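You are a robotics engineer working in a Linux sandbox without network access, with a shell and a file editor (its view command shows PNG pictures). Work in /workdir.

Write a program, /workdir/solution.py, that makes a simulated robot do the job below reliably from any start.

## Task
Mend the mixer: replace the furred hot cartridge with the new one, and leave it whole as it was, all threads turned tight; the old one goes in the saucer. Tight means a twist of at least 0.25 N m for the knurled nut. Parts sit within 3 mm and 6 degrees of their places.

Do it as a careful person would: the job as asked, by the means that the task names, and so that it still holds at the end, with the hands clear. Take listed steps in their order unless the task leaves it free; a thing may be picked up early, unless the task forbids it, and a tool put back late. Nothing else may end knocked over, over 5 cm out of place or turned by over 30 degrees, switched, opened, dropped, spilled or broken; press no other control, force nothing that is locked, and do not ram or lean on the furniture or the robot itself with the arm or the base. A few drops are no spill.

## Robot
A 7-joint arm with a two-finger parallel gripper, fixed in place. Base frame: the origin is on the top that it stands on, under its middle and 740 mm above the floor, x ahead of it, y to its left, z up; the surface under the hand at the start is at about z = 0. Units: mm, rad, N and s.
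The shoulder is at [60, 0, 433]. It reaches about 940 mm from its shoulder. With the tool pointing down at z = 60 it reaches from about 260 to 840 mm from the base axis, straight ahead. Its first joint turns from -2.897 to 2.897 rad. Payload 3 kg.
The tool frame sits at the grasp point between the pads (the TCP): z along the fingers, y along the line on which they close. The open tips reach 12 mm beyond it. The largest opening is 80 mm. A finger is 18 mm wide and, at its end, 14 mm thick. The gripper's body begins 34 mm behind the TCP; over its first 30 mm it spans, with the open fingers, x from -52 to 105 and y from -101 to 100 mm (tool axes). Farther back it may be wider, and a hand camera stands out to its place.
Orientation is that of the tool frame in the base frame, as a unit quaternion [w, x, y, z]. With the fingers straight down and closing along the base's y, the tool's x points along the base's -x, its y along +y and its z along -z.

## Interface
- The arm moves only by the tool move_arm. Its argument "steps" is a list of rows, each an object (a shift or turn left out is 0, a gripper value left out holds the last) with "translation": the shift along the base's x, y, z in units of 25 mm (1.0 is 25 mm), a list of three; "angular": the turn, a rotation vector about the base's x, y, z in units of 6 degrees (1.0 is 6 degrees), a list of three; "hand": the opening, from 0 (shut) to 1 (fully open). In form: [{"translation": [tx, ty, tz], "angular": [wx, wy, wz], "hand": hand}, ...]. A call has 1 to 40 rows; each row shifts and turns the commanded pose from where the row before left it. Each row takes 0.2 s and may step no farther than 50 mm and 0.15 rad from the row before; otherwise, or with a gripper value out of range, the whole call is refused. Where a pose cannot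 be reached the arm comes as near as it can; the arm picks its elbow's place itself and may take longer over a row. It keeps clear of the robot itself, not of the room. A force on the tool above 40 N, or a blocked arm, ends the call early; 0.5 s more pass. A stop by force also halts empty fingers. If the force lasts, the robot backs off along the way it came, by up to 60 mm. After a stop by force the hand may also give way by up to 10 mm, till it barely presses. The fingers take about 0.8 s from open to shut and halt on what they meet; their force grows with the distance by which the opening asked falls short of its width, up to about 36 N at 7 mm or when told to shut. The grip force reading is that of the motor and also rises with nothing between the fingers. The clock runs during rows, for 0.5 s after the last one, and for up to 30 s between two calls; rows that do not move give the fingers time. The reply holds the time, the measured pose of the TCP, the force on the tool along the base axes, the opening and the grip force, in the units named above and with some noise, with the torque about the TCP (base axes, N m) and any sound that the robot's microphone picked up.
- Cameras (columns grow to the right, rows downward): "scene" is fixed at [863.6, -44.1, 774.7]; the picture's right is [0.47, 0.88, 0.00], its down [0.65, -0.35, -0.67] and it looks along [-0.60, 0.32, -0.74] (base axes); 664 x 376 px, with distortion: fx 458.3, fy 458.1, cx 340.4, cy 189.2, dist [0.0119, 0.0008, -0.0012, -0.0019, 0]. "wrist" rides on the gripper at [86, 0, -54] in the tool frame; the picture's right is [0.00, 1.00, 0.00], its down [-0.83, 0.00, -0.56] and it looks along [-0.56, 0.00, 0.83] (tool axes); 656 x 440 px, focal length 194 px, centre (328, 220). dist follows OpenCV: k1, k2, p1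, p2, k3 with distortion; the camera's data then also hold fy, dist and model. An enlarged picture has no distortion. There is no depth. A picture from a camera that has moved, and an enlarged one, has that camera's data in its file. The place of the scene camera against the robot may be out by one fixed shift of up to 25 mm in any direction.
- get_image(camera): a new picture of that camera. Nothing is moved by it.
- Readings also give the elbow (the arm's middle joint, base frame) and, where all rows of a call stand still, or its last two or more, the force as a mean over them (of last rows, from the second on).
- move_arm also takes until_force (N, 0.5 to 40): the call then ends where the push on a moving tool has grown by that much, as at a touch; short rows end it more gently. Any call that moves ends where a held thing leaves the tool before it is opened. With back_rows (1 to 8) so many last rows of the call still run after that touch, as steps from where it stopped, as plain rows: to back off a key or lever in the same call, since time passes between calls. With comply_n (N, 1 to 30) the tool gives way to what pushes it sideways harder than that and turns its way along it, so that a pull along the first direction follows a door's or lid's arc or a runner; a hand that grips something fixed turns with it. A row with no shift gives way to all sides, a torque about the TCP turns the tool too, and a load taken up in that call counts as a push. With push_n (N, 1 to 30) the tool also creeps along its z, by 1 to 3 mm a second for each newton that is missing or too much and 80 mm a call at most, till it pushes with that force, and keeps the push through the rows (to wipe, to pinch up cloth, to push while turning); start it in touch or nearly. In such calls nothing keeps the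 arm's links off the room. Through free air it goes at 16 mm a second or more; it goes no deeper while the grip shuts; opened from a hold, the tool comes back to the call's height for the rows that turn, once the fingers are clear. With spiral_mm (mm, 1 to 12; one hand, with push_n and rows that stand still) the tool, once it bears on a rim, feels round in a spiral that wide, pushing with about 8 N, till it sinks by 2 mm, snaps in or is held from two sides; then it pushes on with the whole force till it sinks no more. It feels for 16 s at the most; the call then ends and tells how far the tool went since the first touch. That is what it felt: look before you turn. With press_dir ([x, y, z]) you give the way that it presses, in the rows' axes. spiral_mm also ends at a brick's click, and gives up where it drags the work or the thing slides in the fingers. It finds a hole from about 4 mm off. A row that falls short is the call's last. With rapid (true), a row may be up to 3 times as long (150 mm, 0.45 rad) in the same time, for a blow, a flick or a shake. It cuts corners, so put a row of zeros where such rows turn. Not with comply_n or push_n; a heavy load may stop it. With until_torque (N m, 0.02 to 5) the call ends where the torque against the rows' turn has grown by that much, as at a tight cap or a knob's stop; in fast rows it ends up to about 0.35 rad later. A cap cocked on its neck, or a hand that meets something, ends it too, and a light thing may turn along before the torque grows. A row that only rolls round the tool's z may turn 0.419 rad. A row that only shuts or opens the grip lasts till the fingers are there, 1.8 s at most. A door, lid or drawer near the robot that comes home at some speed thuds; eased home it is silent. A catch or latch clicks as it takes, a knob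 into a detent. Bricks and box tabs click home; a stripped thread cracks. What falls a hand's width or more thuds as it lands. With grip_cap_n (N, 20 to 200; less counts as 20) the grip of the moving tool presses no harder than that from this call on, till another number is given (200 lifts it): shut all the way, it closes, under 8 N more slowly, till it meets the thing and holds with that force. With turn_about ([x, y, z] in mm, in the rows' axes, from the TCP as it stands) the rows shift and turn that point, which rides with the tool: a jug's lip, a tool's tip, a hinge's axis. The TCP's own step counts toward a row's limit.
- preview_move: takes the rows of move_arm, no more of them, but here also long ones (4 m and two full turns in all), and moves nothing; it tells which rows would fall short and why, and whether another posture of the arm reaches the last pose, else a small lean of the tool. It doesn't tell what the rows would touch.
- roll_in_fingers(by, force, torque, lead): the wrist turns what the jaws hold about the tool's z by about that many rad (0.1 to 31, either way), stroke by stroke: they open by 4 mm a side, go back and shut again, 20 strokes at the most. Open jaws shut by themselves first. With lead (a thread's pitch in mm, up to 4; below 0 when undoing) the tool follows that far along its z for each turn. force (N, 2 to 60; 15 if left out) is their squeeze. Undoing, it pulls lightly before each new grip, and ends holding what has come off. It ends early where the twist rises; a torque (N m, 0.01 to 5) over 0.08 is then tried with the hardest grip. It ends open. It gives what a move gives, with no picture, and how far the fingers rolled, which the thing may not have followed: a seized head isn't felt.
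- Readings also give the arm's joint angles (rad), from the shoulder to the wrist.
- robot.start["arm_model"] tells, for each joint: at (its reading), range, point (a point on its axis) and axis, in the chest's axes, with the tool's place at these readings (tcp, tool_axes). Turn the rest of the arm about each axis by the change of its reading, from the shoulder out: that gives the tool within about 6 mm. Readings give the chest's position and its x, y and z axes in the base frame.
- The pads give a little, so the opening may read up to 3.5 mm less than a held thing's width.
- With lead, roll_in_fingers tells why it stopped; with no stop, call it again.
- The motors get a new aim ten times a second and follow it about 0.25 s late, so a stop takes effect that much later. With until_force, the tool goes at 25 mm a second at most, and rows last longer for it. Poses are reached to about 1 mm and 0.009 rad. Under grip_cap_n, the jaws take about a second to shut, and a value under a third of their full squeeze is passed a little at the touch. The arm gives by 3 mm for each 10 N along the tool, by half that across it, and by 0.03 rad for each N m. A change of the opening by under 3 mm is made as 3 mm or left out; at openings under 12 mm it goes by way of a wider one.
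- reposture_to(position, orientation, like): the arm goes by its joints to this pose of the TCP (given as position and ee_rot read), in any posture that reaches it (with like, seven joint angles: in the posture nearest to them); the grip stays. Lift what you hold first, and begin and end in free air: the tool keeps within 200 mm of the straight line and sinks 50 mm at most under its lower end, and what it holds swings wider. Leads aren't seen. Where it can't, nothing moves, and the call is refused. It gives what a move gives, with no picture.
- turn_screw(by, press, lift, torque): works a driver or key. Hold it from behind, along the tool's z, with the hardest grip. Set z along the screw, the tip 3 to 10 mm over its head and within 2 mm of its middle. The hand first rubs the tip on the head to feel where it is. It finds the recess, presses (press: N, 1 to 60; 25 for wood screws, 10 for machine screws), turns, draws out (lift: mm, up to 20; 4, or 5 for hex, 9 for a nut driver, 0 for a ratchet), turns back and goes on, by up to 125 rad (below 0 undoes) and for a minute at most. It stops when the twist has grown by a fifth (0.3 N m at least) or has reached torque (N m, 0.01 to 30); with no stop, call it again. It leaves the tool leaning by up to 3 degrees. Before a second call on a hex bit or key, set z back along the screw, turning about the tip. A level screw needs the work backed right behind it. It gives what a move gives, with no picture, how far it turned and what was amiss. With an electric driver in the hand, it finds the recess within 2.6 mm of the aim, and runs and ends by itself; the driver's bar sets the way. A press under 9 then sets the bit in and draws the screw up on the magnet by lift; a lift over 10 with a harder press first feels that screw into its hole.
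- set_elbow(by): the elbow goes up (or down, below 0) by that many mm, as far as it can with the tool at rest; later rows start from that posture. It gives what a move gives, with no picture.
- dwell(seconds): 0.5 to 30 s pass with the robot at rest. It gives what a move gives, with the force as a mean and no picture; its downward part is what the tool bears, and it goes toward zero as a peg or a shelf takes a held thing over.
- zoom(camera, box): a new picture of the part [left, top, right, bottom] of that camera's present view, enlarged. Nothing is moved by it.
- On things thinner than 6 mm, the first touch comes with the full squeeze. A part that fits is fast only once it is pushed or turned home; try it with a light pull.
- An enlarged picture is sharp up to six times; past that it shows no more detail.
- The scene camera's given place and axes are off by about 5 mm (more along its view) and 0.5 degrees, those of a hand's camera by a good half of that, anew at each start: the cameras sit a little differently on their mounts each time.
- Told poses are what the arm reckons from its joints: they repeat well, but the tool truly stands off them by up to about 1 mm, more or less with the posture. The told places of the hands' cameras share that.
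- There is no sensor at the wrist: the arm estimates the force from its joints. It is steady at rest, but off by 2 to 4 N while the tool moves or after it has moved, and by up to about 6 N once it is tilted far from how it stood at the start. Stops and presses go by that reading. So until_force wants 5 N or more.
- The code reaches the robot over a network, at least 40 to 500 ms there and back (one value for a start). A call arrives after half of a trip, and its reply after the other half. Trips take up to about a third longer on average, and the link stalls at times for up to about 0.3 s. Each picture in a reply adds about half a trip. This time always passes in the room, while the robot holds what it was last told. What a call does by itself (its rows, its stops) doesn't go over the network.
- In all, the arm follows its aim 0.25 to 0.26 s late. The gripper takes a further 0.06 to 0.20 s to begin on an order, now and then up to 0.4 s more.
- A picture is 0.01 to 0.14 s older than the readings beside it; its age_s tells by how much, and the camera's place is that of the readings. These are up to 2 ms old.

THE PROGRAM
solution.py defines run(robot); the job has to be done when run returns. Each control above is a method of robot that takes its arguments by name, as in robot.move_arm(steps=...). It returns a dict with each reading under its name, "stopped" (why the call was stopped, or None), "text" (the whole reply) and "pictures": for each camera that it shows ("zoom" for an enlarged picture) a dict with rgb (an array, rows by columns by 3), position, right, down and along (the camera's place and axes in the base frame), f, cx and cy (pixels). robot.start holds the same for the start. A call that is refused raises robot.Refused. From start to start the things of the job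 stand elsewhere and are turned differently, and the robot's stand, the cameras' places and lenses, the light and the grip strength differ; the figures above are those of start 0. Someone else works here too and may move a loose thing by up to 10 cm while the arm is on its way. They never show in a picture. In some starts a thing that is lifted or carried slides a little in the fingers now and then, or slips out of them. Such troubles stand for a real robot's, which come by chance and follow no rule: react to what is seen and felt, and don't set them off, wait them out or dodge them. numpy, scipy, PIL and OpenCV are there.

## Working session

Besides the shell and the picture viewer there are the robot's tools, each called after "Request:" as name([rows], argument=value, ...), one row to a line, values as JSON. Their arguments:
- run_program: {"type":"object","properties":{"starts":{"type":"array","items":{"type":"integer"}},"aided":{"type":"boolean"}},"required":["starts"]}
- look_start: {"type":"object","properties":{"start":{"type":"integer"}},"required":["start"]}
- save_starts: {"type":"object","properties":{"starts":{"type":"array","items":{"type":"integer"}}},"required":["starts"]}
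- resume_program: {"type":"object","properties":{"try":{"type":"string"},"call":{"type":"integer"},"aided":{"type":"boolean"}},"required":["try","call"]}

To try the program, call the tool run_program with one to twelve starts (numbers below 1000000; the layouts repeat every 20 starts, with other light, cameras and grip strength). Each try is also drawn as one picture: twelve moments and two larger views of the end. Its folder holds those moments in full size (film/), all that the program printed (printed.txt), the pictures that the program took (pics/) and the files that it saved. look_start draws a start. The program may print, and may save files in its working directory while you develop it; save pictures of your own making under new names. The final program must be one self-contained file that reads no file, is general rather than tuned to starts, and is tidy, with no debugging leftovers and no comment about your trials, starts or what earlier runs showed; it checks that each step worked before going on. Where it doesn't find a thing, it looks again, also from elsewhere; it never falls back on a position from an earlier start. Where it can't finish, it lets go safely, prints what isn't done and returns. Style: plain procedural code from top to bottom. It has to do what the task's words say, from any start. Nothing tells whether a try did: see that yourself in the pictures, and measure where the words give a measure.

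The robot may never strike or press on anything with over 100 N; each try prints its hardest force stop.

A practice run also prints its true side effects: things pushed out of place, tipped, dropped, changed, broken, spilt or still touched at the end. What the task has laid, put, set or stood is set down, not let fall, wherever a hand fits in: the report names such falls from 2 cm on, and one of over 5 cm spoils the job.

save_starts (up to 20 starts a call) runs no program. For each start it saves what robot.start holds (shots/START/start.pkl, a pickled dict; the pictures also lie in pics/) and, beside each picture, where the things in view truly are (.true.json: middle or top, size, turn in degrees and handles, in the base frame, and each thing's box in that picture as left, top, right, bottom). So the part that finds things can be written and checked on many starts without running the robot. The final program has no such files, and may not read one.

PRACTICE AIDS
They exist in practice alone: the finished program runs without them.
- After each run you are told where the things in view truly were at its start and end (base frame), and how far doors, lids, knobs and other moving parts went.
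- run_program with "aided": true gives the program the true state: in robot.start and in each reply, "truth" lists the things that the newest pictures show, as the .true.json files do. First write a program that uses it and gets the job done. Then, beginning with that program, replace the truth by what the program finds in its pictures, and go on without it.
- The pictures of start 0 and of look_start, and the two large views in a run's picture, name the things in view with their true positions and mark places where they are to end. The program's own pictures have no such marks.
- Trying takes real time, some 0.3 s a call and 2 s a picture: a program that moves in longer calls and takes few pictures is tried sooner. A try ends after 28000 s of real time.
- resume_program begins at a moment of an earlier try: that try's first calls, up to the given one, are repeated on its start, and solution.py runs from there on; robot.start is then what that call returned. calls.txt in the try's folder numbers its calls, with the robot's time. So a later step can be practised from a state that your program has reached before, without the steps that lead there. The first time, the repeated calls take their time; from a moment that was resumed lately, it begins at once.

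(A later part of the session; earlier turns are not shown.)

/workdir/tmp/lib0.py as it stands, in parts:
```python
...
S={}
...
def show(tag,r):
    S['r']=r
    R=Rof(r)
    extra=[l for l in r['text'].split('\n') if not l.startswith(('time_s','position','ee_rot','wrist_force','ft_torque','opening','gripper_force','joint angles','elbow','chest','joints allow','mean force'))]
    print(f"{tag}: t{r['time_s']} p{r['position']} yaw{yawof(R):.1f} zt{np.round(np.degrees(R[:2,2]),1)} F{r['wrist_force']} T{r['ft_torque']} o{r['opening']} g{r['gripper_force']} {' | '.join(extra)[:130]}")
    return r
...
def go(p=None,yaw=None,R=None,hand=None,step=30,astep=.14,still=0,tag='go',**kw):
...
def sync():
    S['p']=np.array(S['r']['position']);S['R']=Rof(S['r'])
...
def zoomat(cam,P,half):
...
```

View /workdir/tmp/m.png

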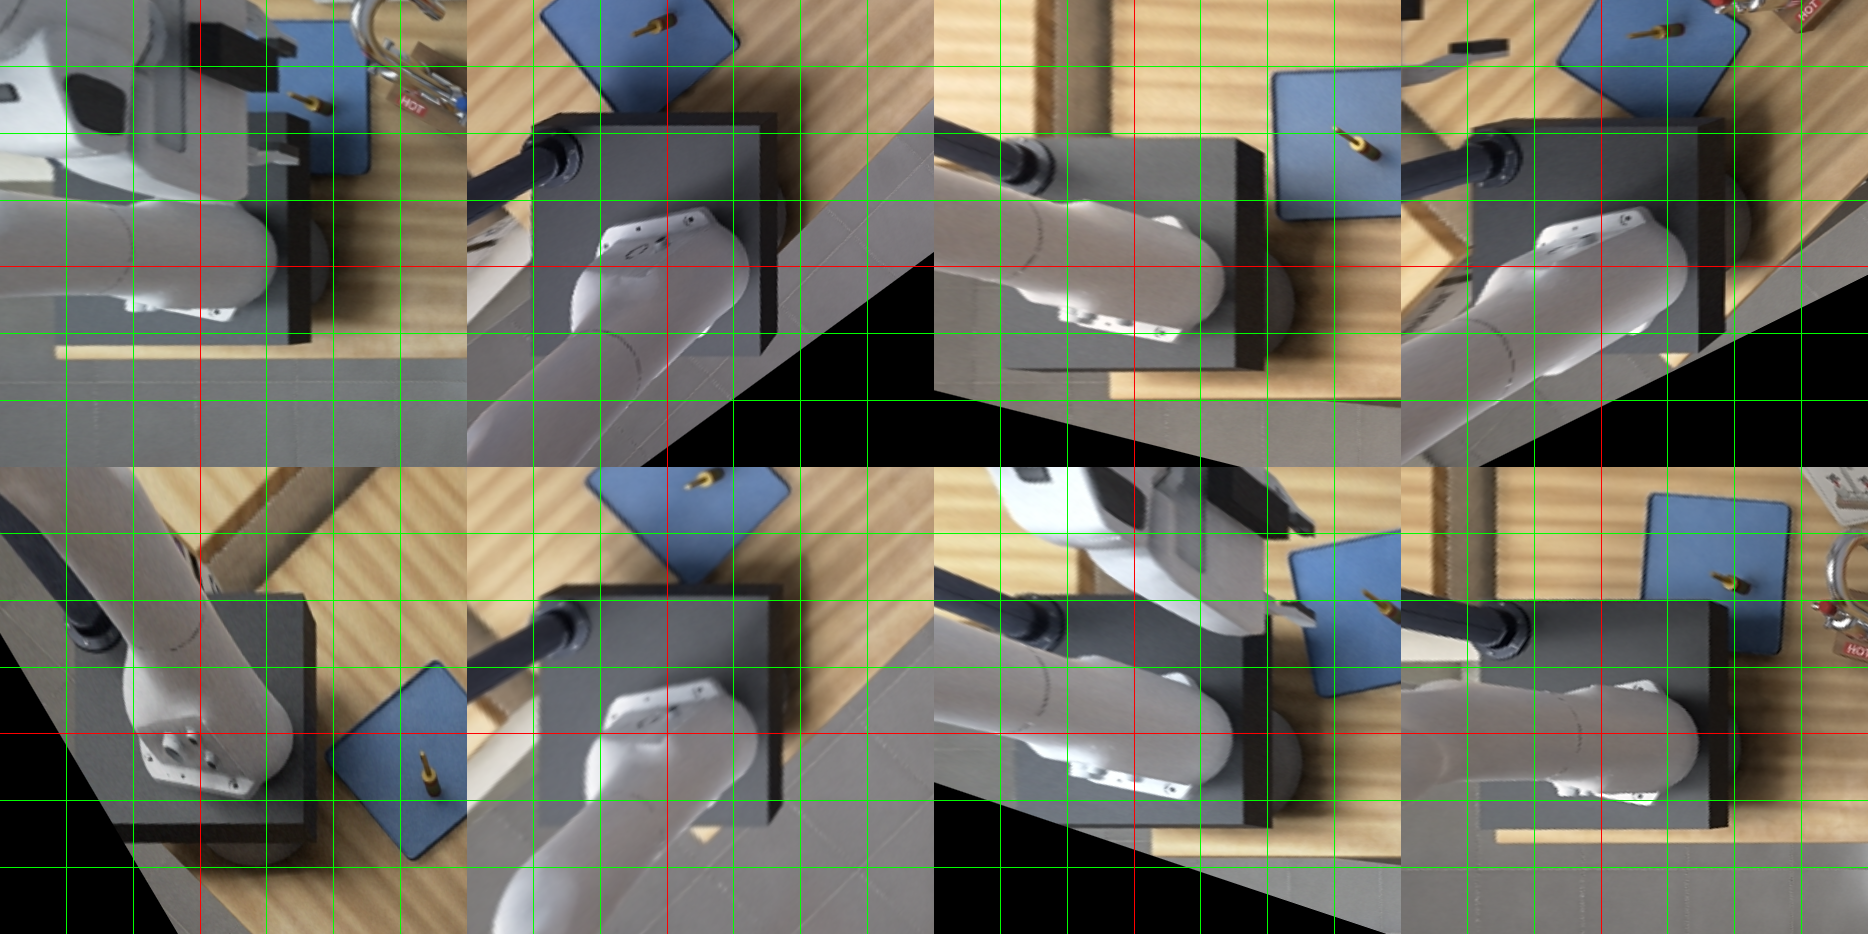

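```bash
cd /workdir
mkdir -p src && cat > src/a_head.py <<'E'
"""Replace the hot cartridge of the mixer tap. Units: mm, degrees, N."""
from types import SimpleNamespace

import cv2
import numpy as np
from scipy.optimize import least_squares
from scipy.spatial.transform import Rotation

SHOULDER = np.array([60.0, 0.0])
STEM_TOP = 122.0
SEAT_TOP = 80.0
COLD_VALVE = (150.0, 0.0)
NUT_PITCH = 1.45

# seat: height of the foot when fitted; grip: TCP above the foot; width: between the pads.
BUTTON = SimpleNamespace(name="index button", radius=9.5, height=13, seat=123, grip=14.8, width=19)
HEAD = SimpleNamespace(name="cross head", radius=29, height=24, seat=100, grip=13.5, width=58)
SHROUD = SimpleNamespace(name="shroud", radius=25, height=42, seat=58, grip=34, width=50)
NUT = SimpleNamespace(name="knurled nut", radius=20.5, height=24, seat=69, grip=21.5, width=41)
OLD = SimpleNamespace(name="old cartridge", radius=12, height=60, seat=62, grip=54, width=9)
NEW = SimpleNamespace(name="new cartridge", radius=12, height=60, seat=62, grip=52, width=9)


class Trouble(Exception):
    """A step that could not be done."""


# ---------------------------------------------------------------- geometry

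def spin(yaw):
    return Rotation.from_euler("z", yaw, degrees=True).as_matrix()


def azimuth(point):
    return np.degrees(np.arctan2(point[1] - SHOULDER[1], point[0] - SHOULDER[0]))


def reach(point):
    return np.linalg.norm(np.asarray(point)[:2] - SHOULDER)


def polar(distance, angle):
    return SHOULDER + distance * spin(angle)[:2, 0]


def wrap(angle, period=360.0):
    return (angle + period / 2) % period - period / 2


def tool_axes(yaw, lean=(0.0, 0.0)):
    """Fingers down, turned by yaw; lean is the horizontal way, in degrees, that they point."""
    tilt = Rotation.from_rotvec([lean[1], -lean[0], 0.0], degrees=True).as_matrix()
    return tilt @ spin(yaw) @ np.diag([-1.0, 1.0, -1.0])


def on_mixer(job, x, y):
    """A place given from the hot valve, x toward the cold one and y along the spout."""
    return job.hot + spin(job.mixer_yaw)[:2, :2] @ [x, y]
E
cat > src/b_motion.py <<'E'


# ---------------------------------------------------------------- moving

def note_reply(job, reply):
    job.reply = reply
    job.tcp = np.array(reply["position"], float)
    job.axes = Rotation.from_quat(np.roll(reply["ee_rot"], -1)).as_matrix()
    return reply


def follow(job, poses, opening=None, rest=0, **limits):
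    """Run the tool through (position, axes) poses; returns why it stopped early, or None."""
    rows = []
    for position, axes in poses:
        turn = Rotation.from_matrix(axes @ job.aim_axes.T).as_rotvec(degrees=True)
        rows.append({"translation": ((position - job.aim) / 25).tolist(), "angular": (turn / 6).tolist()})
        job.aim, job.aim_axes = np.array(position, float), axes
    rows += [{} for _ in range(rest)]
    if opening is not None:
        rows[0]["hand"] = opening / 80
    for first in range(0, len(rows), 40):
        stopped = note_reply(job, job.robot.move_arm(steps=rows[first:first + 40], **limits))["stopped"]
        if stopped:
            break
    if stopped or "push_n" in limits:
        job.aim, job.aim_axes = job.tcp, job.axes
        job.yaw += wrap(np.degrees(np.arctan2(-job.axes[0, 1], job.axes[1, 1])) - job.yaw)
    elif np.linalg.norm(job.tcp - job.aim) < 2 and abs(job.reply["wrist_force"][2]) < 4:
        job.aim = job.aim + 0.3 * (job.tcp - job.aim)
    return stopped


def move(job, position, yaw=None, lean=(0.0, 0.0), step=25.0, **options):
    """Straight move."""
    job.yaw = job.yaw if yaw is None else yaw
    shift = np.asarray(position, float) - job.aim
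    turn = Rotation.from_matrix(tool_axes(job.yaw, lean) @ job.aim_axes.T).as_rotvec()
    count = int(max(np.linalg.norm(shift) / step, np.linalg.norm(turn) / 0.14)) + 1
    poses = [(job.aim + shift * share, Rotation.from_rotvec(turn * share).as_matrix() @ job.aim_axes)
             for share in np.arange(1, count + 1) / count]
    return follow(job, poses, **options)


def set_opening(job, opening):
    return note_reply(job, job.robot.move_arm(steps=[{"hand": min(opening, 80) / 80}]))["opening"]


def holds(job, part):
    return part.width - 3.5 < job.reply["opening"] < part.width + 1.5


# ---------------------------------------------------------------- keeping clear

def hand_points(opening, part=None):
    """Points on the underside of the hand and of what it holds, in the tool frame."""
    def patch(xs, ys, z):
        return [(x, y, z) for x in xs for y in ys]
    sides = np.array([-1, 1])
    points = patch((-9, 9), np.outer(sides, opening / 2 + np.array([0, 14])).ravel(), 12)
    points += patch((-11, 11), sides * (opening / 2 + 27), -14)
    points += patch((-30, 0, 30), np.linspace(-101, 101, 13), -34)
    points += patch((50, 70, 88, 105), (-18, 0, 18), -34)
    points += patch((-52,), (-17, 0, 17), -46)
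    if part:
        points += [(*spin(angle)[:2, 0] * part.radius, part.grip) for angle in range(0, 360, 45)]
    return np.array(points, float)


def box_distance(points, low, high):
    outside = np.maximum(low - points, points - high)
    return np.linalg.norm(np.maximum(outside, 0), axis=-1) + np.minimum(outside.max(axis=-1), 0)


def clearance(job, points, skip=None):
    """How far each point stays from the stand, the mixer, the loose things and the room."""
    flat = points[..., :2]
    solids = [(box_distance(flat, np.array([-195, -140]), np.array([153, 207])), 100),
              (np.linalg.norm(flat - [-165, 160], axis=-1) - 30, 1000)]
    if job.hot is not None:
        local = (flat - job.hot) @ spin(job.mixer_yaw)[:2, :2]
        solids += [(box_distance(local, np.array([-45, -45]), np.array([195, 45])), 28),
                   (box_distance(local, np.array([0, 0]), np.array([150, 0])) - 27, 58),
                   (np.linalg.norm(local, axis=-1) - 29, job.stack_top),
                   (np.linalg.norm(local - COLD_VALVE, axis=-1) - 29, 136),
                   (box_distance(local, np.array([75, 0]), np.array([75, 100])) - 12, 248)]
    if job.saucer is not None:
        solids.append((np.linalg.norm(flat - job.saucer, axis=-1) - 70, 24))
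    if job.room is not None:
        solids.append((map_value(job.room, flat), 270))
    solids += [(np.linalg.norm(flat - place.foot[:2], axis=-1) - place.part.radius, place.foot[2] + place.part.height)
               for place in job.places.values() if place.part is not skip]
    return np.min([np.maximum(sideways, points[..., 2] - top) for sideways, top in solids], axis=0)


def best_yaw(job, position, opening, wanted, step=5, lean=(0.0, 0.0), skip=None):
    """The yaw near the wanted one that keeps the hand clear at this place, and its clearance."""
    facing = azimuth(position)
    yaws = np.arange(wanted - 720, wanted + 720, step)
    yaws = yaws[(yaws > facing - 108) & (yaws < facing + 198)]
    hand = hand_points(opening)
    gaps = clearance(job, position + np.array([hand @ tool_axes(yaw, lean).T for yaw in yaws]), skip).min(axis=1)
    best = np.argmax(np.minimum(gaps, 15) + 0.1 * np.minimum(gaps, 40) - 0.025 * np.abs(yaws - wanted))
    return yaws[best], gaps[best]


def travel(job, position, yaw, opening=None, part=None):
    """Up, round the shoulder at the lowest clear height, and down; returns why it stopped, or None."""
    start, position = job.aim, np.asarray(position, float)
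    swing = wrap(azimuth(position) - azimuth(start))
    length = np.hypot(np.radians(swing) * max(reach(start), reach(position)), reach(position) - reach(start))
    shares = np.linspace(0, 1, int(max(length / 30, abs(yaw - job.yaw) / 7)) + 2)
    track = [(polar(reach(start) + share * (reach(position) - reach(start)), azimuth(start) + share * swing),
              tool_axes(job.yaw + share * (yaw - job.yaw))) for share in shares]
    hand = hand_points(max(job.reply["opening"], opening or 0), part)
    swept = np.array([hand @ axes.T + [*place, 0] for place, axes in track])
    cruise = max(start[2], position[2])
    while cruise < 360:
        gaps = clearance(job, swept + [0, 0, cruise], part).min(axis=1)
        if gaps.min() >= min(14, max(min(gaps[0], gaps[-1]) - 2, 6)):
            break
        cruise += 10
    rise = np.linspace(start[2], cruise, int((cruise - start[2]) / 30) + 2)
    fall = np.linspace(cruise, position[2], int((cruise - position[2]) / 25) + 2)
    poses = [(np.array([*start[:2], z]), track[0][1]) for z in [*rise[1:], cruise]]
    poses += [(np.array([*place, cruise]), axes) for place, axes in track[1:]]
    poses += [(np.array([*position[:2], z]), track[-1][1]) for z in fall]
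    job.yaw, before = yaw, job.yaw
    stopped = follow(job, poses, opening)
    if stopped:
        done = np.argmin([np.linalg.norm(place - job.tcp[:2]) for place, _ in track])
        guess = before + shares[done] * (yaw - before)
        job.yaw = guess + wrap(job.yaw - guess)
    return stopped
E
cat > src/aided_vision.py <<'E'


# ---- aided stubs
import pickle
DATA = []
TRUE = {"index button": "hot index button", "cross head": "cross head", "shroud": "chrome shroud", "knurled nut": "knurled nut",
        "old cartridge": "furred hot cartridge", "new cartridge": "new cartridge"}


def keep(job, tag, reply, cam):
    pic = dict(reply["pictures"][cam])
    n = len(DATA); DATA.append(tag)
    pic["rgb"] = cv2.imencode(".png", pic["rgb"])[1]
    pickle.dump(dict(tag=tag, pic=pic, tcp=job.tcp, axes=job.axes, opening=job.reply["opening"], truth=reply.get("truth"), t=job.reply["time_s"]), open(f"d{n:03d}_{tag}.pkl", "wb"))
    job.truth = reply.get("truth")


def wide(job, tag):
    keep(job, tag, job.robot.get_image(camera="wrist"), "wrist")


def close(job, tag, point, half):
    d = job.axes.T @ (np.asarray(point, float) - job.tcp) - [86, 0, -54]
    z = d @ [-.564, 0, .826]
    u, v, h = 328 + 193.6 * d[1] / z, 220 + 193.6 * (d @ [-.826, 0, -.564]) / z, half * 193.6 / z
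    keep(job, tag, job.robot.zoom(camera="wrist", box=[max(u - h, 0), max(v - h, 0), min(u + h, 655), min(v + h, 439)]), "zoom")


def true_thing(job, part, truth=None):
    found = [t for t in (truth or job.truth) if t["name"] == TRUE[part.name]]
    cold = [t for t in (truth or job.truth) if t["name"] == "cold index button"]
    coldxy = cold[0]["centre"][:2] if cold else on_mixer(job, 150, 0)
    found = [t for t in found if np.linalg.norm(np.subtract(t["centre"][:2], coldxy)) > 15]
    return found[0] if found else None


def map_value(grid, flat):
    return 999
E
cat > src/aided_main.py <<'E'


def report(job, tag, part):
    t = true_thing(job, part, job.reply.get("truth"))
    s = "unseen"
    if t:
        s = f"inhand {np.round(job.axes.T @ (np.array(t['centre']) - job.tcp), 1)} tilt {t['tilt']} at {t['centre']}"
    extra = [l[:110] for l in job.reply["text"].split("\n") if l.startswith(("heard", "stopped", "stops"))]
    print(f"  {job.reply['time_s']:.0f} {part.name} {tag} z{job.tcp[2]:.1f} o{job.reply['opening']} {s} {extra or ''}")


def find_mixer(job, tag=None):
    wide(job, "mix")
    m = [t for t in job.truth if t["name"] == "spare mixer tap"][0]
    job.mixer_yaw = m["yaw"]
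    job.hot = np.array(m["centre"][:2]) + spin(m["yaw"])[:2, :2] @ [-75, -23.7]


def go_hot(job, z, opening=None, part=None, offset=0):
    return travel(job, [*job.hot, z], job.mixer_yaw + offset, opening, part)


def lost(job, part):
    report(job, "LOST", part)
    note_reply(job, job.robot.dwell(seconds=2))
    move(job, job.aim + [0, 0, max(0, 230 - job.aim[2])], opening=80)
    wide(job, "lost")
    keep(job, "lostscene", job.robot.get_image(camera="scene"), "scene")
    print("LOST ->", true_thing(job, part))
    t = true_thing(job, part)
    if not t or t["tilt"] > 10 or t["foot_top_z"][0] > 6:
        raise Trouble("lost")
    job.places[part.name] = SimpleNamespace(part=part, foot=np.array([*t["centre"][:2], t["foot_top_z"][0]]), yaw=t["yaw"])


def pick(job, part):
    for attempt in range(4):
        place = job.places[part.name]
        opening = min(part.width + 22, 80)
        yaw, gap = best_yaw(job, place.foot + [0, 0, part.grip], opening, place.yaw if part is HEAD else job.mixer_yaw, 90 if part is HEAD else 5, skip=part)
        travel(job, place.foot + [0, 0, 170], yaw, 80)
        close(job, "far_" + part.name[:3], place.foot, 150)
        move(job, place.foot + [0, 0, part.grip + 70])
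        move(job, place.foot + [0, 0, part.grip + 38], until_force=10)
        close(job, "hover_" + part.name[:3], place.foot + [0, 0, part.height / 2], 45)
        wide(job, "hoverwide")
        t = true_thing(job, part)
        foot = np.array([*t["centre"][:2], t["foot_top_z"][0]])
        moved = np.linalg.norm(foot - place.foot)
        place.foot, place.yaw = foot, t["yaw"]
        if moved > 6:
            print("MOVED", part.name, round(moved), t)
            continue
        move(job, foot + [0, 0, part.grip + 38], opening=opening)
        if move(job, foot + [0, 0, part.grip], until_force=10):
            print("BLOCKED", part.name, job.tcp, gap)
        set_opening(job, 0)
        report(job, f"picked yaw{yaw - job.mixer_yaw:.0f} gap{gap:.0f}", part)
        if holds(job, part):
            del job.places[part.name]
            return
        set_opening(job, opening)
        move(job, job.aim + [0, 0, 60])
    raise Trouble("pick")


def park(job, part, spot):
    yaw, gap = best_yaw(job, np.array([*spot, part.grip]), part.width + 16, job.mixer_yaw)
    travel(job, [*spot, part.grip + 25], yaw, part=part)
    if not holds(job, part):
        return lost(job, part)
    close(job, "held_" + part.name[:3], job.tcp + [0, 0, part.height / 2 - part.grip], 45)
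    report(job, "carried", part)
    move(job, [*spot, part.grip - 6], step=3, until_force=6)
    report(job, "down", part)
    set_opening(job, part.width + 16)
    job.places[part.name] = SimpleNamespace(part=part, foot=np.array([*spot, 0.]), yaw=yaw)
    move(job, [*spot, part.grip + 40])


def grip_fitted(job, part, offset=0):
    go_hot(job, 175, 80)
    close(job, "stack_" + part.name[:3], [*job.hot, 70], 60)
    find_mixer(job)
    move(job, [*job.hot, 165], job.mixer_yaw + offset, opening=min(80, part.width + 20))
    if move(job, [*job.hot, part.seat + part.grip], until_force=10):
        print("BLOCKED", part.name, job.tcp)
    set_opening(job, 0)
    report(job, "gripped", part)


def stroke_range(job):
    return max(-35, azimuth(job.hot) - 112 - job.mixer_yaw), 42


def lift_off(job, part, top):
    move(job, [*job.hot, job.aim[2] + 6], step=2)
    move(job, [*job.hot, top + 8 + part.grip], step=12)
    job.stack_top = top
    report(job, "lifted", part)


def unscrew(job):
    low, high = stroke_range(job)
    grip_fitted(job, NUT)
    z, turned = NUT.seat + NUT.grip, 0
    start = 0
    while turned < 1800:
        z += (high - start) / 360 * NUT_PITCH
        turned += high - start
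        move(job, [*job.hot, z], job.mixer_yaw + high, rest=2)
        if turned > 900:
            f0, z0 = job.reply["wrist_force"][2], job.tcp[2]
            move(job, [*job.hot, z + 3.5], rest=3)
            print(f"    pull at {turned:.0f}: dz {job.tcp[2] - z0:.1f} df {job.reply['wrist_force'][2] - f0:.1f}")
            if job.tcp[2] - z0 > 2.0 and job.reply["wrist_force"][2] - f0 > -5:
                return
            move(job, [*job.hot, z])
        set_opening(job, 52)
        move(job, [*job.hot, z], job.mixer_yaw + low)
        set_opening(job, 0)
        start = low
    raise Trouble("nut")


def fit(job, part, entry, offset=0):
    for attempt in range(3):
        pick(job, part)
        stopped = move(job, job.aim + [0, 0, 25], step=12)
        close(job, "held_" + part.name[:3], job.tcp + [0, 0, part.height / 2 - part.grip], 45)
        report(job, "raised", part)
        if holds(job, part):
            go_hot(job, entry + 12 + part.grip, part=part)
        if holds(job, part):
            close(job, "over_" + part.name[:3], job.tcp + [0, 0, -part.grip], 60)
            find_mixer(job)
            report(job, "over", part)
            move(job, [*job.hot, entry + 4 + part.grip], job.mixer_yaw + offset)
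            move(job, [*job.hot, part.seat + part.grip - (8 if part is BUTTON else 4)], step=3, until_force=16 if part is BUTTON else 12)
            report(job, "in", part)
            if holds(job, part):
                return
        lost(job, part)
    raise Trouble("fit")


def screw_on(job):
    low, high = stroke_range(job)
    z, turned = job.tcp[2] - 0.5, 0
    while turned < 1700:
        z = max(z - (high - low) / 360 * NUT_PITCH, NUT.seat + NUT.grip - 1)
        stopped = move(job, [*job.hot, z], job.mixer_yaw + low, until_torque=0.35, rest=2)
        turned += job.mixer_yaw + high - job.yaw
        if stopped:
            print(f"    torque stop at {turned:.0f}", job.reply["ft_torque"], job.tcp)
        set_opening(job, 52)
        move(job, [*job.hot, z], job.mixer_yaw + high)
        if stopped:
            r = note_reply(job, job.robot.roll_in_fingers(by=0.9, force=40, torque=0.35, lead=NUT_PITCH))
            job.aim, job.aim_axes = job.tcp, job.axes
            print("    roll", [l for l in r["text"].split("\n") if l.startswith(("fingers", "strokes", "stopped", "heard"))])
            move(job, [*job.hot, z], job.mixer_yaw + high)
            if "torque asked" in r["text"]:
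                report(job, "tight", NUT)
                return
        set_opening(job, 0)
    raise Trouble("tighten")


def run(robot):
    job = SimpleNamespace(robot=robot, hot=None, saucer=None, room=None, places={}, stack_top=136, yaw=0.0)
    note_reply(job, robot.start)
    job.aim, job.aim_axes = job.tcp, job.axes
    try:
        main(job)
    except Trouble as e:
        print("TROUBLE", e)


def main(job):
    robot = job.robot
    travel(job, [*polar(370, azimuth(job.tcp)), 480], azimuth(job.tcp), 80)
    wide(job, "survey0")
    if not [t for t in job.truth if t["name"] == "spare mixer tap"]:
        job.truth = robot.start["truth"]
    find_mixer(job)
    az = azimuth(job.hot)
    travel(job, [*polar(370, az), 480], az)
    wide(job, "survey1")
    everything = {t["name"]: t for t in robot.start["truth"] + job.truth}
    job.saucer = np.array(everything["mixer scrap"]["top"][:2])
    if "new cartridge" not in everything:
        travel(job, [*polar(300, az + 40), 400], az + 40)
        wide(job, "survey2")
        everything.update({t["name"]: t for t in job.truth})
    job.places[NEW.name] = SimpleNamespace(part=NEW, foot=np.array([*everything["new cartridge"]["centre"][:2], 4.]), yaw=0)
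    for z, off, shift in ((240, 0, 0), (175, -20, 0), (175, 42, 0), (155, 0, 0)):
        go_hot(job, z, offset=off)
        close(job, "cal", [*job.hot, 130], 25)
        if z == 240:
            close(job, "calcold", [*on_mixer(job, 150, 0), 130], 25)
            close(job, "calboard", [*on_mixer(job, 60, 0), 40], 130)
    table = everything["mixer scrap"]["yaw"]
    grid = np.array([(x, y) for x in range(-300, 800, 10) for y in range(-400, 800, 10)], float)
    depth = grid @ spin(table)[:2, 1]
    far = np.linalg.norm(grid - SHOULDER, axis=1)
    ok = (depth > -60) & (depth < job.hot @ spin(table)[:2, 1] + 60) & (far > 330) & (far < 620) & (grid @ spin(table)[:2, 0] > 200)
    ok &= clearance(job, np.c_[grid, 0 * far]) > 85
    ok &= np.linalg.norm(grid - job.places[NEW.name].foot[:2], axis=1) > 150
    spots = []
    for k in range(4):
        best = np.argmin(np.where(ok, np.linalg.norm(grid - on_mixer(job, -40, 0), axis=1), 1e9))
        spots.append(grid[best]); ok &= np.linalg.norm(grid - grid[best], axis=1) > 105
    print("spots", np.array(spots).tolist())
    for part, top in ((BUTTON, 124), (HEAD, 122), (SHROUD, 122)):
        grip_fitted(job, part)
        lift_off(job, part, top)
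        park(job, part, spots.pop())
    unscrew(job)
    lift_off(job, NUT, 122)
    park(job, NUT, spots.pop())
    grip_fitted(job, OLD)
    lift_off(job, OLD, 80)
    out = (job.saucer - SHOULDER) / reach(job.saucer)
    target = job.saucer - out * np.clip(reach(job.saucer) - 750, 0, 26)
    angle = np.clip((reach(target) - 760) / 4.4, 0, 25)
    lean = out * angle
    down = tool_axes(0, lean)[:, 2]
    end = np.array([*target, 5 + 12 * np.sin(np.radians(angle))]) - down * OLD.grip
    yaw, gap = best_yaw(job, end, 25, azimuth(target), lean=lean)
    above = np.array([*polar(min(reach(end), 740), azimuth(end)), 190])
    travel(job, above, yaw, part=OLD)
    if not holds(job, OLD):
        lost(job, OLD)
    close(job, "saucer", [*job.saucer, 20], 130)
    move(job, end + [0, 0, 60], lean=lean, until_force=10)
    report(job, f"lean {angle:.0f} gap {gap:.0f} miss {np.round(job.tcp - end, 1)}", OLD)
    move(job, end - [0, 0, 5], lean=lean, step=3, until_force=6)
    report(job, f"miss {np.round(job.tcp - end, 1)}", OLD)
    keep(job, "saucerscene", robot.get_image(camera="scene"), "scene")
    set_opening(job, 35)
    move(job, end - down * 40, lean=lean)
    move(job, above)
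    close(job, "saucerdone", [*job.saucer, 20], 130)
    print("old:", true_thing(job, OLD), [t["top"] for t in job.truth if t["name"] == "mixer scrap"], job.saucer)
    for part, entry in ((NEW, SEAT_TOP), (NUT, STEM_TOP), (SHROUD, STEM_TOP), (HEAD, STEM_TOP), (BUTTON, 124)):
        fit(job, part, entry, 42 if part is NUT else 0)
        if part is NUT:
            screw_on(job)
        set_opening(job, part.width + 18)
        job.stack_top = max(122, part.seat + part.height)
        move(job, [*job.hot, 175])
        move(job, [*job.hot, 175], job.mixer_yaw, opening=80)
        close(job, "done_" + part.name[:3], [*job.hot, 90], 50)
        report(job, "done", part)
    move(job, [*job.hot, 260])
E
cat src/a_head.py src/b_motion.py src/aided_vision.py src/aided_main.py > solution.py; python3 -c "import solution"
```

```text
(no output)
```

Request:
run_program(starts=[0], aided=true)

```text
start 0: the program ran to its end; ended at 356 s after 197 calls; force stops 0; side effects: none; picture: runs/016_start0/film.png
truly, at the start (base frame, mm): spare mixer tap middle [376.0, 273.0, 124.0], turned -30.0 degrees; new cartridge middle [113.0, 259.0, 34.0], turned 0.0 degrees; chrome shroud middle [299.0, 290.0, 79.0], turned -30.0 degrees; cross head middle [299.0, 290.0, 112.0], turned -30.0 degrees; chrome shroud middle [429.0, 215.0, 79.0], turned -30.0 degrees; cross head middle [429.0, 215.0, 112.0], turned -30.0 degrees; hot index button middle [299.0, 290.0, 129.0], turned -30.0 degrees; cold index button middle [429.0, 215.0, 129.0], turned -30.0 degrees; mixer scrap top [622.0, 277.0, 5.0], turned -2.0 degrees; saucer middle [622.0, 277.0, 12.0], turned -2.0 degrees
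truly, at the end (base frame, mm): spare mixer tap middle [375.0, 273.0, 124.0], turned -30.0 degrees; new cartridge middle [113.0, 259.0, 34.0], turned 0.0 degrees; chrome shroud middle [490.0, 79.0, 21.0], turned -30.0 degrees; cross head middle [390.0, -20.0, 12.0], turned -30.0 degrees; chrome shroud middle [428.0, 215.0, 79.0], turned -30.0 degrees; cross head middle [428.0, 215.0, 112.0], turned -30.0 degrees; knurled nut middle [380.0, 90.0, 12.0], turned 57.0 degrees; hot index button middle [590.0, 120.0, 7.0], turned -30.0 degrees; cold index button middle [428.0, 215.0, 129.0], turned -30.0 degrees; furred hot cartridge middle [621.0, 277.0, 35.0], turned 26.0 degrees; mixer scrap top [622.0, 277.0, 5.0], turned -2.0 degrees; blue parts tray middle [63.0, 279.0, 5.0], turned 0.0 degrees; mixer tap leaflet middle [302.0, 542.0, 133.0], turned 2.0 degrees
and [ 0.3 -0.3  1.3] tilt 0 at [389.0, -20.0, 37.0] 
  68 cross head down z13.5 o57.6 inhand [0.4 0.  1.5] tilt 0 at [390.0, -20.0, 12.0] ['stopped in row 11: the force on the tool changed by as much as was asked; the commanded pose now lies on the r']
  84 shroud gripped z91.6 o49.2 inhand [-0.3 -0.9 12.6] tilt 0 at [298.0, 289.0, 79.0] 
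  87 shroud lifted z164.1 o49.2 inhand [-0.1 -0.3 13.1] tilt 0 at [298.0, 289.0, 151.0] 
  93 shroud carried z59.7 o49.2 inhand [-0.7 -0.4 12.7] tilt 0 at [491.0, 79.0, 47.0] 
  96 shroud down z33.8 o49.2 inhand [-0.6 -0.7 12.8] tilt 0 at [490.0, 79.0, 21.0] ['stopped in row 11: the force on the tool changed by as much as was asked; the commanded pose now lies on the r']
  111 knurled nut gripped z90.3 o40.4 inhand [ 0.3 -0.7  9.3] tilt 0 at [298.0, 290.0, 81.0] 
    pull at 923: dz 0.7 df -7.4
    pull at 996: dz 0.0 df -9.8
    pull at 1070: dz 0.2 df -5.6
    pull at 1143: dz 4.3 df -1.9
  256 knurled nut lifted z151.8 o40.4 inhand [ 0.3 -0.   8.8] tilt 0 at [298.0, 289.0, 143.0] 
  262 knurled nut carried z46.4 o40.4 inhand [ 0.6 -0.1  8.4] tilt 0 at [379.0, 90.0, 38.0] 
  265 knurled nut down z20.4 o40.4 inhand [0.2 0.1 8.4] tilt 0 at [380.0, 90.0, 12.0] ['stopped in row 11: the force on the tool changed by as much as was asked; the commanded pose now lies on the r']
  278 old cartridge gripped z116.1 o8.0 inhand [-0.3 -0.5 24.1] tilt 0 at [298.0, 289.0, 92.0] 
  281 old cartridge lifted z141.8 o8.0 inhand [ 0.9 -0.5 23.8] tilt 0 at [297.0, 289.0, 118.0] 
  290 old cartridge lean 0 gap 23 miss [-0.3  0.  59.9] z118.9 o8.0 inhand [ 0.7  0.3 24.9] tilt 0 at [621.0, 277.0, 94.0] 
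  295 old cartridge miss [0.1 0.1 0.7] z59.7 o8.0 inhand [ 1.   0.4 24.7] tilt 0 at [621.0, 277.0, 35.0] ['stopped in row 22: the force on the tool changed by as much as was asked; the commanded pose now lies on the r']
old: {'name': 'furred hot cartridge', 'centre': [621.0, 277.0, 35.0], 'size': [24.0, 24.0, 60.0], 'yaw': 26.0, 'tilt': 0, 'foot_top_z': [5.0, 65.0]} [[622.0, 277.0, 5.0]] [622. 277.]
  314 new cartridge picked yaw275 gap2 z278.2 o0.0 inhand [ -7.6  -2.  244.2] tilt 0 at [113.0, 259.0, 34.0] 
  327 new cartridge picked yaw275 gap2 z277.5 o0.0 inhand [ -8.2  -1.9 243.5] tilt 0 at [113.0, 259.0, 34.0] 
  340 new cartridge picked yaw275 gap2 z277.9 o0.0 inhand [ -6.7  -1.5 243.9] tilt 0 at [113.0, 259.0, 34.0] 
  354 new cartridge picked yaw275 gap2 z277.9 o0.0 inhand [ -7.7  -3.5 243.9] tilt 0 at [113.0, 259.0, 34.0] 
TROUBLE pick
```

```bash
cd /workdir; d=$(ls -d runs/*|tail -1); echo $d; head -32 $d/printed.txt | cut -c1-150; ls $d | wc -l; du -sh $d; df -h . | tail -1
```

```text
runs/016_start0
spots [[380.0, 90.0], [490.0, 80.0], [390.0, -20.0], [590.0, 120.0]]
  29 index button gripped z137.5 o17.6 inhand [ 1.  -0.4  8.5] tilt 0 at [298.0, 290.0, 129.0] ['heard: pop']
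  32 index button lifted z147.0 o17.6 inhand [ 0.6 -0.1  8. ] tilt 0 at [298.0, 290.0, 139.0] 
  38 index button carried z40.0 o17.6 inhand [ 0.5 -0.2  9. ] tilt 0 at [590.0, 120.0, 31.0] 
  42 index button down z15.5 o17.6 inhand [ 0.2 -0.8  8.5] tilt 0 at [590.0, 120.0, 7.0] ['stopped in row 11: the force on the tool changed by as much
  56 cross head gripped z113.3 o57.2 inhand [-0.  -1.   1.3] tilt 0 at [298.0, 289.0, 112.0] 
  59 cross head lifted z143.6 o57.2 inhand [-0.3  0.1  1.6] tilt 0 at [298.0, 289.0, 142.0] 
  65 cross head carried z38.3 o57.2 inhand [ 0.3 -0.3  1.3] tilt 0 at [389.0, -20.0, 37.0] 
  68 cross head down z13.5 o57.6 inhand [0.4 0.  1.5] tilt 0 at [390.0, -20.0, 12.0] ['stopped in row 11: the force on the tool changed by as much as 
  84 shroud gripped z91.6 o49.2 inhand [-0.3 -0.9 12.6] tilt 0 at [298.0, 289.0, 79.0] 
  87 shroud lifted z164.1 o49.2 inhand [-0.1 -0.3 13.1] tilt 0 at [298.0, 289.0, 151.0] 
  93 shroud carried z59.7 o49.2 inhand [-0.7 -0.4 12.7] tilt 0 at [491.0, 79.0, 47.0] 
  96 shroud down z33.8 o49.2 inhand [-0.6 -0.7 12.8] tilt 0 at [490.0, 79.0, 21.0] ['stopped in row 11: the force on the tool changed by as much as wa
  111 knurled nut gripped z90.3 o40.4 inhand [ 0.3 -0.7  9.3] tilt 0 at [298.0, 290.0, 81.0] 
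    pull at 923: dz 0.7 df -7.4
    pull at 996: dz 0.0 df -9.8
    pull at 1070: dz 0.2 df -5.6
    pull at 1143: dz 4.3 df -1.9
  256 knurled nut lifted z151.8 o40.4 inhand [ 0.3 -0.   8.8] tilt 0 at [298.0, 289.0, 143.0] 
  262 knurled nut carried z46.4 o40.4 inhand [ 0.6 -0.1  8.4] tilt 0 at [379.0, 90.0, 38.0] 
  265 knurled nut down z20.4 o40.4 inhand [0.2 0.1 8.4] tilt 0 at [380.0, 90.0, 12.0] ['stopped in row 11: the force on the tool changed by as much as
  278 old cartridge gripped z116.1 o8.0 inhand [-0.3 -0.5 24.1] tilt 0 at [298.0, 289.0, 92.0] 
  281 old cartridge lifted z141.8 o8.0 inhand [ 0.9 -0.5 23.8] tilt 0 at [297.0, 289.0, 118.0] 
  290 old cartridge lean 0 gap 23 miss [-0.3  0.  59.9] z118.9 o8.0 inhand [ 0.7  0.3 24.9] tilt 0 at [621.0, 277.0, 94.0] 
  295 old cartridge miss [0.1 0.1 0.7] z59.7 o8.0 inhand [ 1.   0.4 24.7] tilt 0 at [621.0, 277.0, 35.0] ['stopped in row 22: the force on the tool ch
old: {'name': 'furred hot cartridge', 'centre': [621.0, 277.0, 35.0], 'size': [24.0, 24.0, 60.0], 'yaw': 26.0, 'tilt': 0, 'foot_top_z': [5.0, 65.0]} [
  314 new cartridge picked yaw275 gap2 z278.2 o0.0 inhand [ -7.6  -2.  244.2] tilt 0 at [113.0, 259.0, 34.0] 
  327 new cartridge picked yaw275 gap2 z277.5 o0.0 inhand [ -8.2  -1.9 243.5] tilt 0 at [113.0, 259.0, 34.0] 
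  340 new cartridge picked yaw275 gap2 z277.9 o0.0 inhand [ -6.7  -1.5 243.9] tilt 0 at [113.0, 259.0, 34.0] 
  354 new cartridge picked yaw275 gap2 z277.9 o0.0 inhand [ -7.7  -3.5 243.9] tilt 0 at [113.0, 259.0, 34.0] 
TROUBLE pick
44
34M	runs/016_start0
/dev/vda        252G  1.6G   80G   2% /
```

```bash
cd /workdir && awk '$2>295 && $2<316' runs/016_start0/calls.txt | tr '\n' ';'; cat tmp/lib0.py > solution.py; cat >> solution.py <<'E'
def prev(robot,poses):
    p,R=S['p'],S['R'];rows=[]
    for q,Q in poses:
        rows.append({'translation':list((np.array(q)-p)/25),'angular':list(Rot.from_matrix(Q@R.T).as_rotvec(degrees=True)/6)});p,R=np.array(q,float),Q
    return robot.preview_move(steps=rows)
def run(robot):
    S['robot']=robot
    show('d',robot.dwell(seconds=.5));sync()
    go([*S['p'][:2],330]);go([180,330,330],60);go([113,259,230],78)
    print(S['r']['joint angles'])
    for yaw in (-25,0,30,60,90,120,150,180,210,240,270):
        ys=np.linspace(78,yaw,4)[1:]
        r=prev(robot,[([113,259,230],down(y)) for y in ys]+[([113,259,z],down(yaw)) for z in (150,100,80,70,62,56)])
        print(yaw,r['text'][:420].replace('\n',' | '))
    print({k:v for k,v in r.items() if k not in('truth','text')})
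E
```

```text
147 295.4 s move_arm;148 295.6 s get_image;149 296.7 s move_arm;150 297.7 s move_arm;151 299.2 s move_arm;152 299.3 s zoom;153 307.5 s move_arm;154 308.4 s move_arm;155 308.5 s zoom;156 309.4 s move_arm;157 310.3 s move_arm;158 310.4 s zoom;159 310.7 s get_image;160 312.0 s move_arm;161 312.8 s move_arm;162 313.9 s move_arm;163 315.1 s move_arm;
```

Request:
resume_program(try="runs/016_start0", call=152, aided=true)

```text
start 0: the program ran to its end; ended at 310 s after 15 calls; force stops 0; side effects: none; picture: runs/017_start0/film.png
truly, at the start (base frame, mm): spare mixer tap middle [376.0, 273.0, 124.0], turned -30.0 degrees; new cartridge middle [113.0, 259.0, 34.0], turned 0.0 degrees; chrome shroud middle [299.0, 290.0, 79.0], turned -30.0 degrees; cross head middle [299.0, 290.0, 112.0], turned -30.0 degrees; chrome shroud middle [429.0, 215.0, 79.0], turned -30.0 degrees; cross head middle [429.0, 215.0, 112.0], turned -30.0 degrees; hot index button middle [299.0, 290.0, 129.0], turned -30.0 degrees; cold index button middle [429.0, 215.0, 129.0], turned -30.0 degrees; mixer scrap top [622.0, 277.0, 5.0], turned -2.0 degrees; saucer middle [622.0, 277.0, 12.0], turned -2.0 degrees
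truly, at the end (base frame, mm): spare mixer tap middle [375.0, 273.0, 124.0], turned -30.0 degrees; new cartridge middle [113.0, 259.0, 34.0], turned 0.0 degrees; chrome shroud middle [490.0, 79.0, 21.0], turned -30.0 degrees; cross head middle [390.0, -20.0, 12.0], turned -30.0 degrees; chrome shroud middle [428.0, 215.0, 79.0], turned -30.0 degrees; cross head middle [428.0, 215.0, 112.0], turned -30.0 degrees; knurled nut middle [380.0, 90.0, 12.0], turned 57.0 degrees; hot index button middle [590.0, 120.0, 7.0], turned -30.0 degrees; cold index button middle [428.0, 215.0, 129.0], turned -30.0 degrees; furred hot cartridge middle [621.0, 277.0, 35.0], turned 26.0 degrees; mixer scrap top [622.0, 277.0, 5.0], turned -2.0 degrees; blue parts tray middle [63.0, 279.0, 5.0], turned 0.0 degrees; mixer tap leaflet middle [302.0, 542.0, 133.0], turned 2.0 degrees
: row 5, 9 (row 5: the arm would meet the robot's body; short by 27.0 mm and 0.0 rad; no clear posture reaches the last pose from here; it does with the tool turned by [-0.227, 0.122, 0.0] rad about the base axes)
0 would fall short: row 5, 9 (row 5: the arm would meet the robot's body; short by 30.0 mm and 0.0 rad; no clear posture reaches the last pose from here; it does with the tool turned by [-0.262, 0.0, 0.0] rad about the base axes)
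30 would fall short: row 5, 9 (row 5: the arm would meet the robot's body; short by 30.0 mm and 0.0 rad; no clear posture reaches the last pose from here; it does with the tool turned by [-0.227, -0.122, 0.0] rad about the base axes)
60 would fall short: row 5 (row 5: the arm would meet the robot's body; short by 27.0 mm and 0.0 rad; another posture of the arm reaches the last pose)
90 would fall short: row 5 (row 5: the arm would meet the robot's body; short by 27.0 mm and 0.0 rad; another posture of the arm reaches the last pose)
120 would fall short: row 5, 9 (row 5: the arm would meet the robot's body; short by 27.0 mm and 0.0 rad; no clear posture reaches the last pose from here; it does with the tool turned by [-0.227, -0.122, 0.0] rad about the base axes)
150 would fall short: row 5, 9 (row 5: the arm would meet the robot's body; short by 27.0 mm and 0.0 rad; no clear posture reaches the last pose from here; it does with the tool turned by [-0.262, -0.07, 0.0] rad about the base axes)
180 would fall short: row 5, 9 (row 5: the arm would meet the robot's body; short by 30.0 mm and 0.0 rad; no clear posture reaches the last pose from here; it does with the tool turned by [-0.192, -0.175, 0.0] rad about the base axes)
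210 would fall short: row 5, 6, 7, 8, 9 (row 5: the arm would meet the robot's body; short by 30.0 mm and 0.0 rad; no clear posture reaches the last pose from here; it does with the tool turned by [-0.07, -0.244, 0.0] rad about the base axes)
240 would fall short: row 5, 6, 7, 8, 9 (row 5: joint 3, 7 at its end (1 is at the shoulder); short by 32.0 mm and 0.0 rad; another posture of the arm reaches the last pose)
270 would fall short: row 3, 4, 5, 6, 7, 8, 9 (row 3: joint 4, 7 at its end (1 is at the shoulder); short by 1.0 mm and 0.384 rad; another posture of the arm reaches the last pose)
{'stopped': None, 'would fall short': 'row 3, 4, 5, 6, 7, 8, 9 (row 3: joint 4, 7 at its end (1 is at the shoulder); short by 1.0 mm and 0.384 rad; another posture of the arm reaches the last pose)', 'pictures': {}}
```

```bash
cd /workdir && d=$(ls -d runs/*|tail -1); head -10 $d/printed.txt | cut -c1-300
```

```text
d: t300.6 p[622.1, 276.6, 189.6] yaw26.1 zt[0. 0.] F[-1.0, -1.9, -2.1] T[0.18, -0.09, 0.09] o35.2 g0.0 
go: t302.2 p[621.6, 276.5, 330.3] yaw26.1 zt[0.1 0. ] F[0.9, -0.4, -1.6] T[0.23, 0.13, 0.04] o35.2 g0.2 
go: t306.0 p[179.9, 331.0, 330.1] yaw60.4 zt[0.3 0. ] F[2.6, -0.3, 0.4] T[0.01, 0.38, 0.18] o35.2 g0.1 
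go: t307.9 p[118.4, 265.4, 238.7] yaw76.6 zt[0.2 0.1] F[1.4, -1.6, -1.9] T[0.3, 0.2, 0.04] o35.2 g0.1 out of reach, approached as far as the arm can: row 5 (row 5: the arm would meet the robot's body; short by 12.0 mm and 0.017 rad)
[0.503, -0.805, 1.213, 3.035, 1.122, 0.841, -0.7]
-25 would fall short: row 5, 9 (row 5: the arm would meet the robot's body; short by 27.0 mm and 0.0 rad; no clear posture reaches the last pose from here; it does with the tool turned by [-0.227, 0.122, 0.0] rad about the base axes)
0 would fall short: row 5, 9 (row 5: the arm would meet the robot's body; short by 30.0 mm and 0.0 rad; no clear posture reaches the last pose from here; it does with the tool turned by [-0.262, 0.0, 0.0] rad about the base axes)
30 would fall short: row 5, 9 (row 5: the arm would meet the robot's body; short by 30.0 mm and 0.0 rad; no clear posture reaches the last pose from here; it does with the tool turned by [-0.227, -0.122, 0.0] rad about the base axes)
60 would fall short: row 5 (row 5: the arm would meet the robot's body; short by 27.0 mm and 0.0 rad; another posture of the arm reaches the last pose)
90 would fall short: row 5 (row 5: the arm would meet the robot's body; short by 27.0 mm and 0.0 rad; another posture of the arm reaches the last pose)
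```

```bash
cd /workdir
cat tmp/lib0.py > solution.py; cat >> solution.py <<'E'
def prev(robot,poses):
    p,R=S['p'],S['R'];rows=[]
    for q,Q in poses:
        rows.append({'translation':list((np.array(q)-p)/25),'angular':list(Rot.from_matrix(Q@R.T).as_rotvec(degrees=True)/6)});p,R=np.array(q,float),Q
    return robot.preview_move(steps=rows)
def run(robot):
    S['robot']=robot
    show('d',robot.dwell(seconds=.5));sync()
    go([*S['p'][:2],330]);go([130,330,330],78)
    print(S['r']['joint angles'],S['r']['elbow'])
    show('el',robot.set_elbow(by=200));print(S['r']['joint angles'],S['r']['elbow'],S['r']['text'][-300:])
    go([130,330,130],78)
    print(S['r']['joint angles'],S['r']['elbow'])
    for yaw in (0,60,90,120,240,270):
        ys=np.linspace(78,yaw,4)[1:]
        r=prev(robot,[([130,330,130],down(y)) for y in ys]+[([113,259,z],down(yaw)) for z in (94,85,80,70,62,56)])
        print(yaw,r['text'][:200].replace('\n',' | '))
    go(yaw=170);go(yaw=270);print(S['r']['joint angles'])
    go([113,259,90]);print(S['r']['joint angles'])
    go([113,259,56],until_force=6);print(S['r']['joint angles'])
    zoomat('scene',[113,259,100],130)
    go([113,259,90]);go([130,330,130]);go(yaw=180);go(yaw=90);go([113,259,90])
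    go([113,259,50],until_force=6);print(S['r']['joint angles'])
    zoomat('scene',[113,259,100],130)
E
```

```text
(no output)
```

Request:
resume_program(try="runs/016_start0", call=152, aided=true)

```text
start 0: the program ran to its end; ended at 332 s after 24 calls; force stops 0; side effects: none; picture: runs/018_start0/film.png
truly, at the start (base frame, mm): spare mixer tap middle [376.0, 273.0, 124.0], turned -30.0 degrees; new cartridge middle [113.0, 259.0, 34.0], turned 0.0 degrees; chrome shroud middle [299.0, 290.0, 79.0], turned -30.0 degrees; cross head middle [299.0, 290.0, 112.0], turned -30.0 degrees; chrome shroud middle [429.0, 215.0, 79.0], turned -30.0 degrees; cross head middle [429.0, 215.0, 112.0], turned -30.0 degrees; hot index button middle [299.0, 290.0, 129.0], turned -30.0 degrees; cold index button middle [429.0, 215.0, 129.0], turned -30.0 degrees; mixer scrap top [622.0, 277.0, 5.0], turned -2.0 degrees; saucer middle [622.0, 277.0, 12.0], turned -2.0 degrees
truly, at the end (base frame, mm): spare mixer tap middle [375.0, 273.0, 124.0], turned -30.0 degrees; new cartridge middle [113.0, 259.0, 34.0], turned 0.0 degrees; chrome shroud middle [490.0, 79.0, 21.0], turned -30.0 degrees; cross head middle [390.0, -20.0, 12.0], turned -30.0 degrees; chrome shroud middle [428.0, 215.0, 79.0], turned -30.0 degrees; cross head middle [428.0, 215.0, 112.0], turned -30.0 degrees; knurled nut middle [380.0, 90.0, 12.0], turned 57.0 degrees; hot index button middle [590.0, 120.0, 7.0], turned -30.0 degrees; cold index button middle [428.0, 215.0, 129.0], turned -30.0 degrees; furred hot cartridge middle [621.0, 277.0, 35.0], turned 26.0 degrees; mixer scrap top [622.0, 277.0, 5.0], turned -2.0 degrees; blue parts tray middle [63.0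, 279.0, 5.0], turned 0.0 degrees; mixer tap leaflet middle [302.0, 542.0, 133.0], turned 2.0 degrees
xes: [[1.0, 0.0, 0.0], [0.0, 1.0, 0.0], [0.0, 0.0, 1.0]]
go: t309.4 p[130.7, 329.2, 129.7] yaw78.1 zt[ 0.3 -0. ] F[0.4, -3.0, -0.5] T[0.33, 0.07, 0.09] o35.2 g0.1 
[1.152, 0.26, 0.073, 2.843, -0.539, 0.045, 0.398] [119.9, 149.0, 717.0]
0 would fall short: row 7, 8, 9 (row 7: the arm would meet the robot's body; short by 12.0 mm and 0.0 rad; no clear posture reaches the last pose from here; it does with the tool turned by [-0.524, 0.0,
60 every row is in reach
90 every row is in reach
120 would fall short: row 8, 9 (row 8: the arm would meet the robot's body; short by 8.0 mm and 0.0 rad; no clear posture reaches the last pose from here; it does with the tool turned by [-0.262, 0.07, 0.
240 would fall short: row 9 (row 9: the arm would meet the robot's body; short by 4.0 mm and 0.0 rad; no clear posture reaches the last pose from here; it does with the tool turned by [-0.244, -0.07, 0.0]
270 would fall short: row 9 (row 9: the arm would meet the robot's body; short by 4.0 mm and 0.0 rad; no clear posture reaches the last pose from here; it does with the tool turned by [-0.192, -0.192, 0.0
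go: t313.3 p[130.7, 329.6, 130.0] yaw170.2 zt[ 0.1 -0.4] F[1.3, -1.1, -1.4] T[0.09, 0.11, 0.08] o35.2 g0.0 
go: t316.5 p[130.6, 329.3, 129.9] yaw-89.7 zt[-0.2 -0.1] F[0.2, -4.0, -2.1] T[0.34, 0.06, 0.15] o35.2 g0.1 
[0.424, 0.377, 0.656, 2.752, -1.203, 0.241, -2.48]
go: t317.8 p[113.7, 258.8, 90.6] yaw-89.8 zt[-0.1  0.1] F[0.8, 1.5, -2.2] T[-0.2, 0.14, 0.19] o35.2 g0.2 
[0.504, 0.489, 0.466, 2.766, -1.885, 0.222, -1.899]
go: t319.6 p[114.4, 258.5, 59.0] yaw-90.0 zt[-0.1 -0.1] F[0.5, -1.4, 0.3] T[0.05, 0.06, 0.19] o35.2 g0.1 out of reach, approached as far as the arm can: row 2 (row 2: the arm would meet the robot's body; short by 3.0 mm and 0.0 rad)
[0.496, 0.635, 0.459, 2.693, -2.019, 0.297, -1.801]
go: t321.1 p[113.6, 258.5, 93.5] yaw-89.8 zt[-0.1 -0.1] F[1.9, -2.8, -3.0] T[0.32, 0.12, 0.09] o35.2 g0.1 
go: t322.4 p[131.1, 329.4, 133.0] yaw-90.0 zt[-0.2 -0.3] F[1.3, -2.8, -1.8] T[0.28, 0.15, 0.04] o35.2 g0.0 
go: t325.4 p[130.9, 330.2, 133.5] yaw179.9 zt[ 0. -0.] F[-0.2, -1.6, -0.4] T[0.27, 0.05, 0.13] o35.2 g0.0 
go: t328.4 p[131.2, 329.6, 132.8] yaw89.8 zt[0. 0.] F[1.6, -3.1, 0.3] T[0.35, 0.16, 0.11] o35.2 g0.1 
go: t329.6 p[113.6, 258.4, 92.9] yaw90.2 zt[-0.1  0.1] F[0.9, -0.8, -1.6] T[0.03, 0.03, -0.02] o35.2 g0.1 
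go: t331.8 p[114.0, 258.2, 55.8] yaw90.2 zt[ 0. -0.] F[1.8, -1.5, -1.3] T[0.04, 0.24, 0.22] o35.2 g0.1 
[1.588, 0.62, -0.298, 2.916, -0.445, -0.41, 0.182]
```

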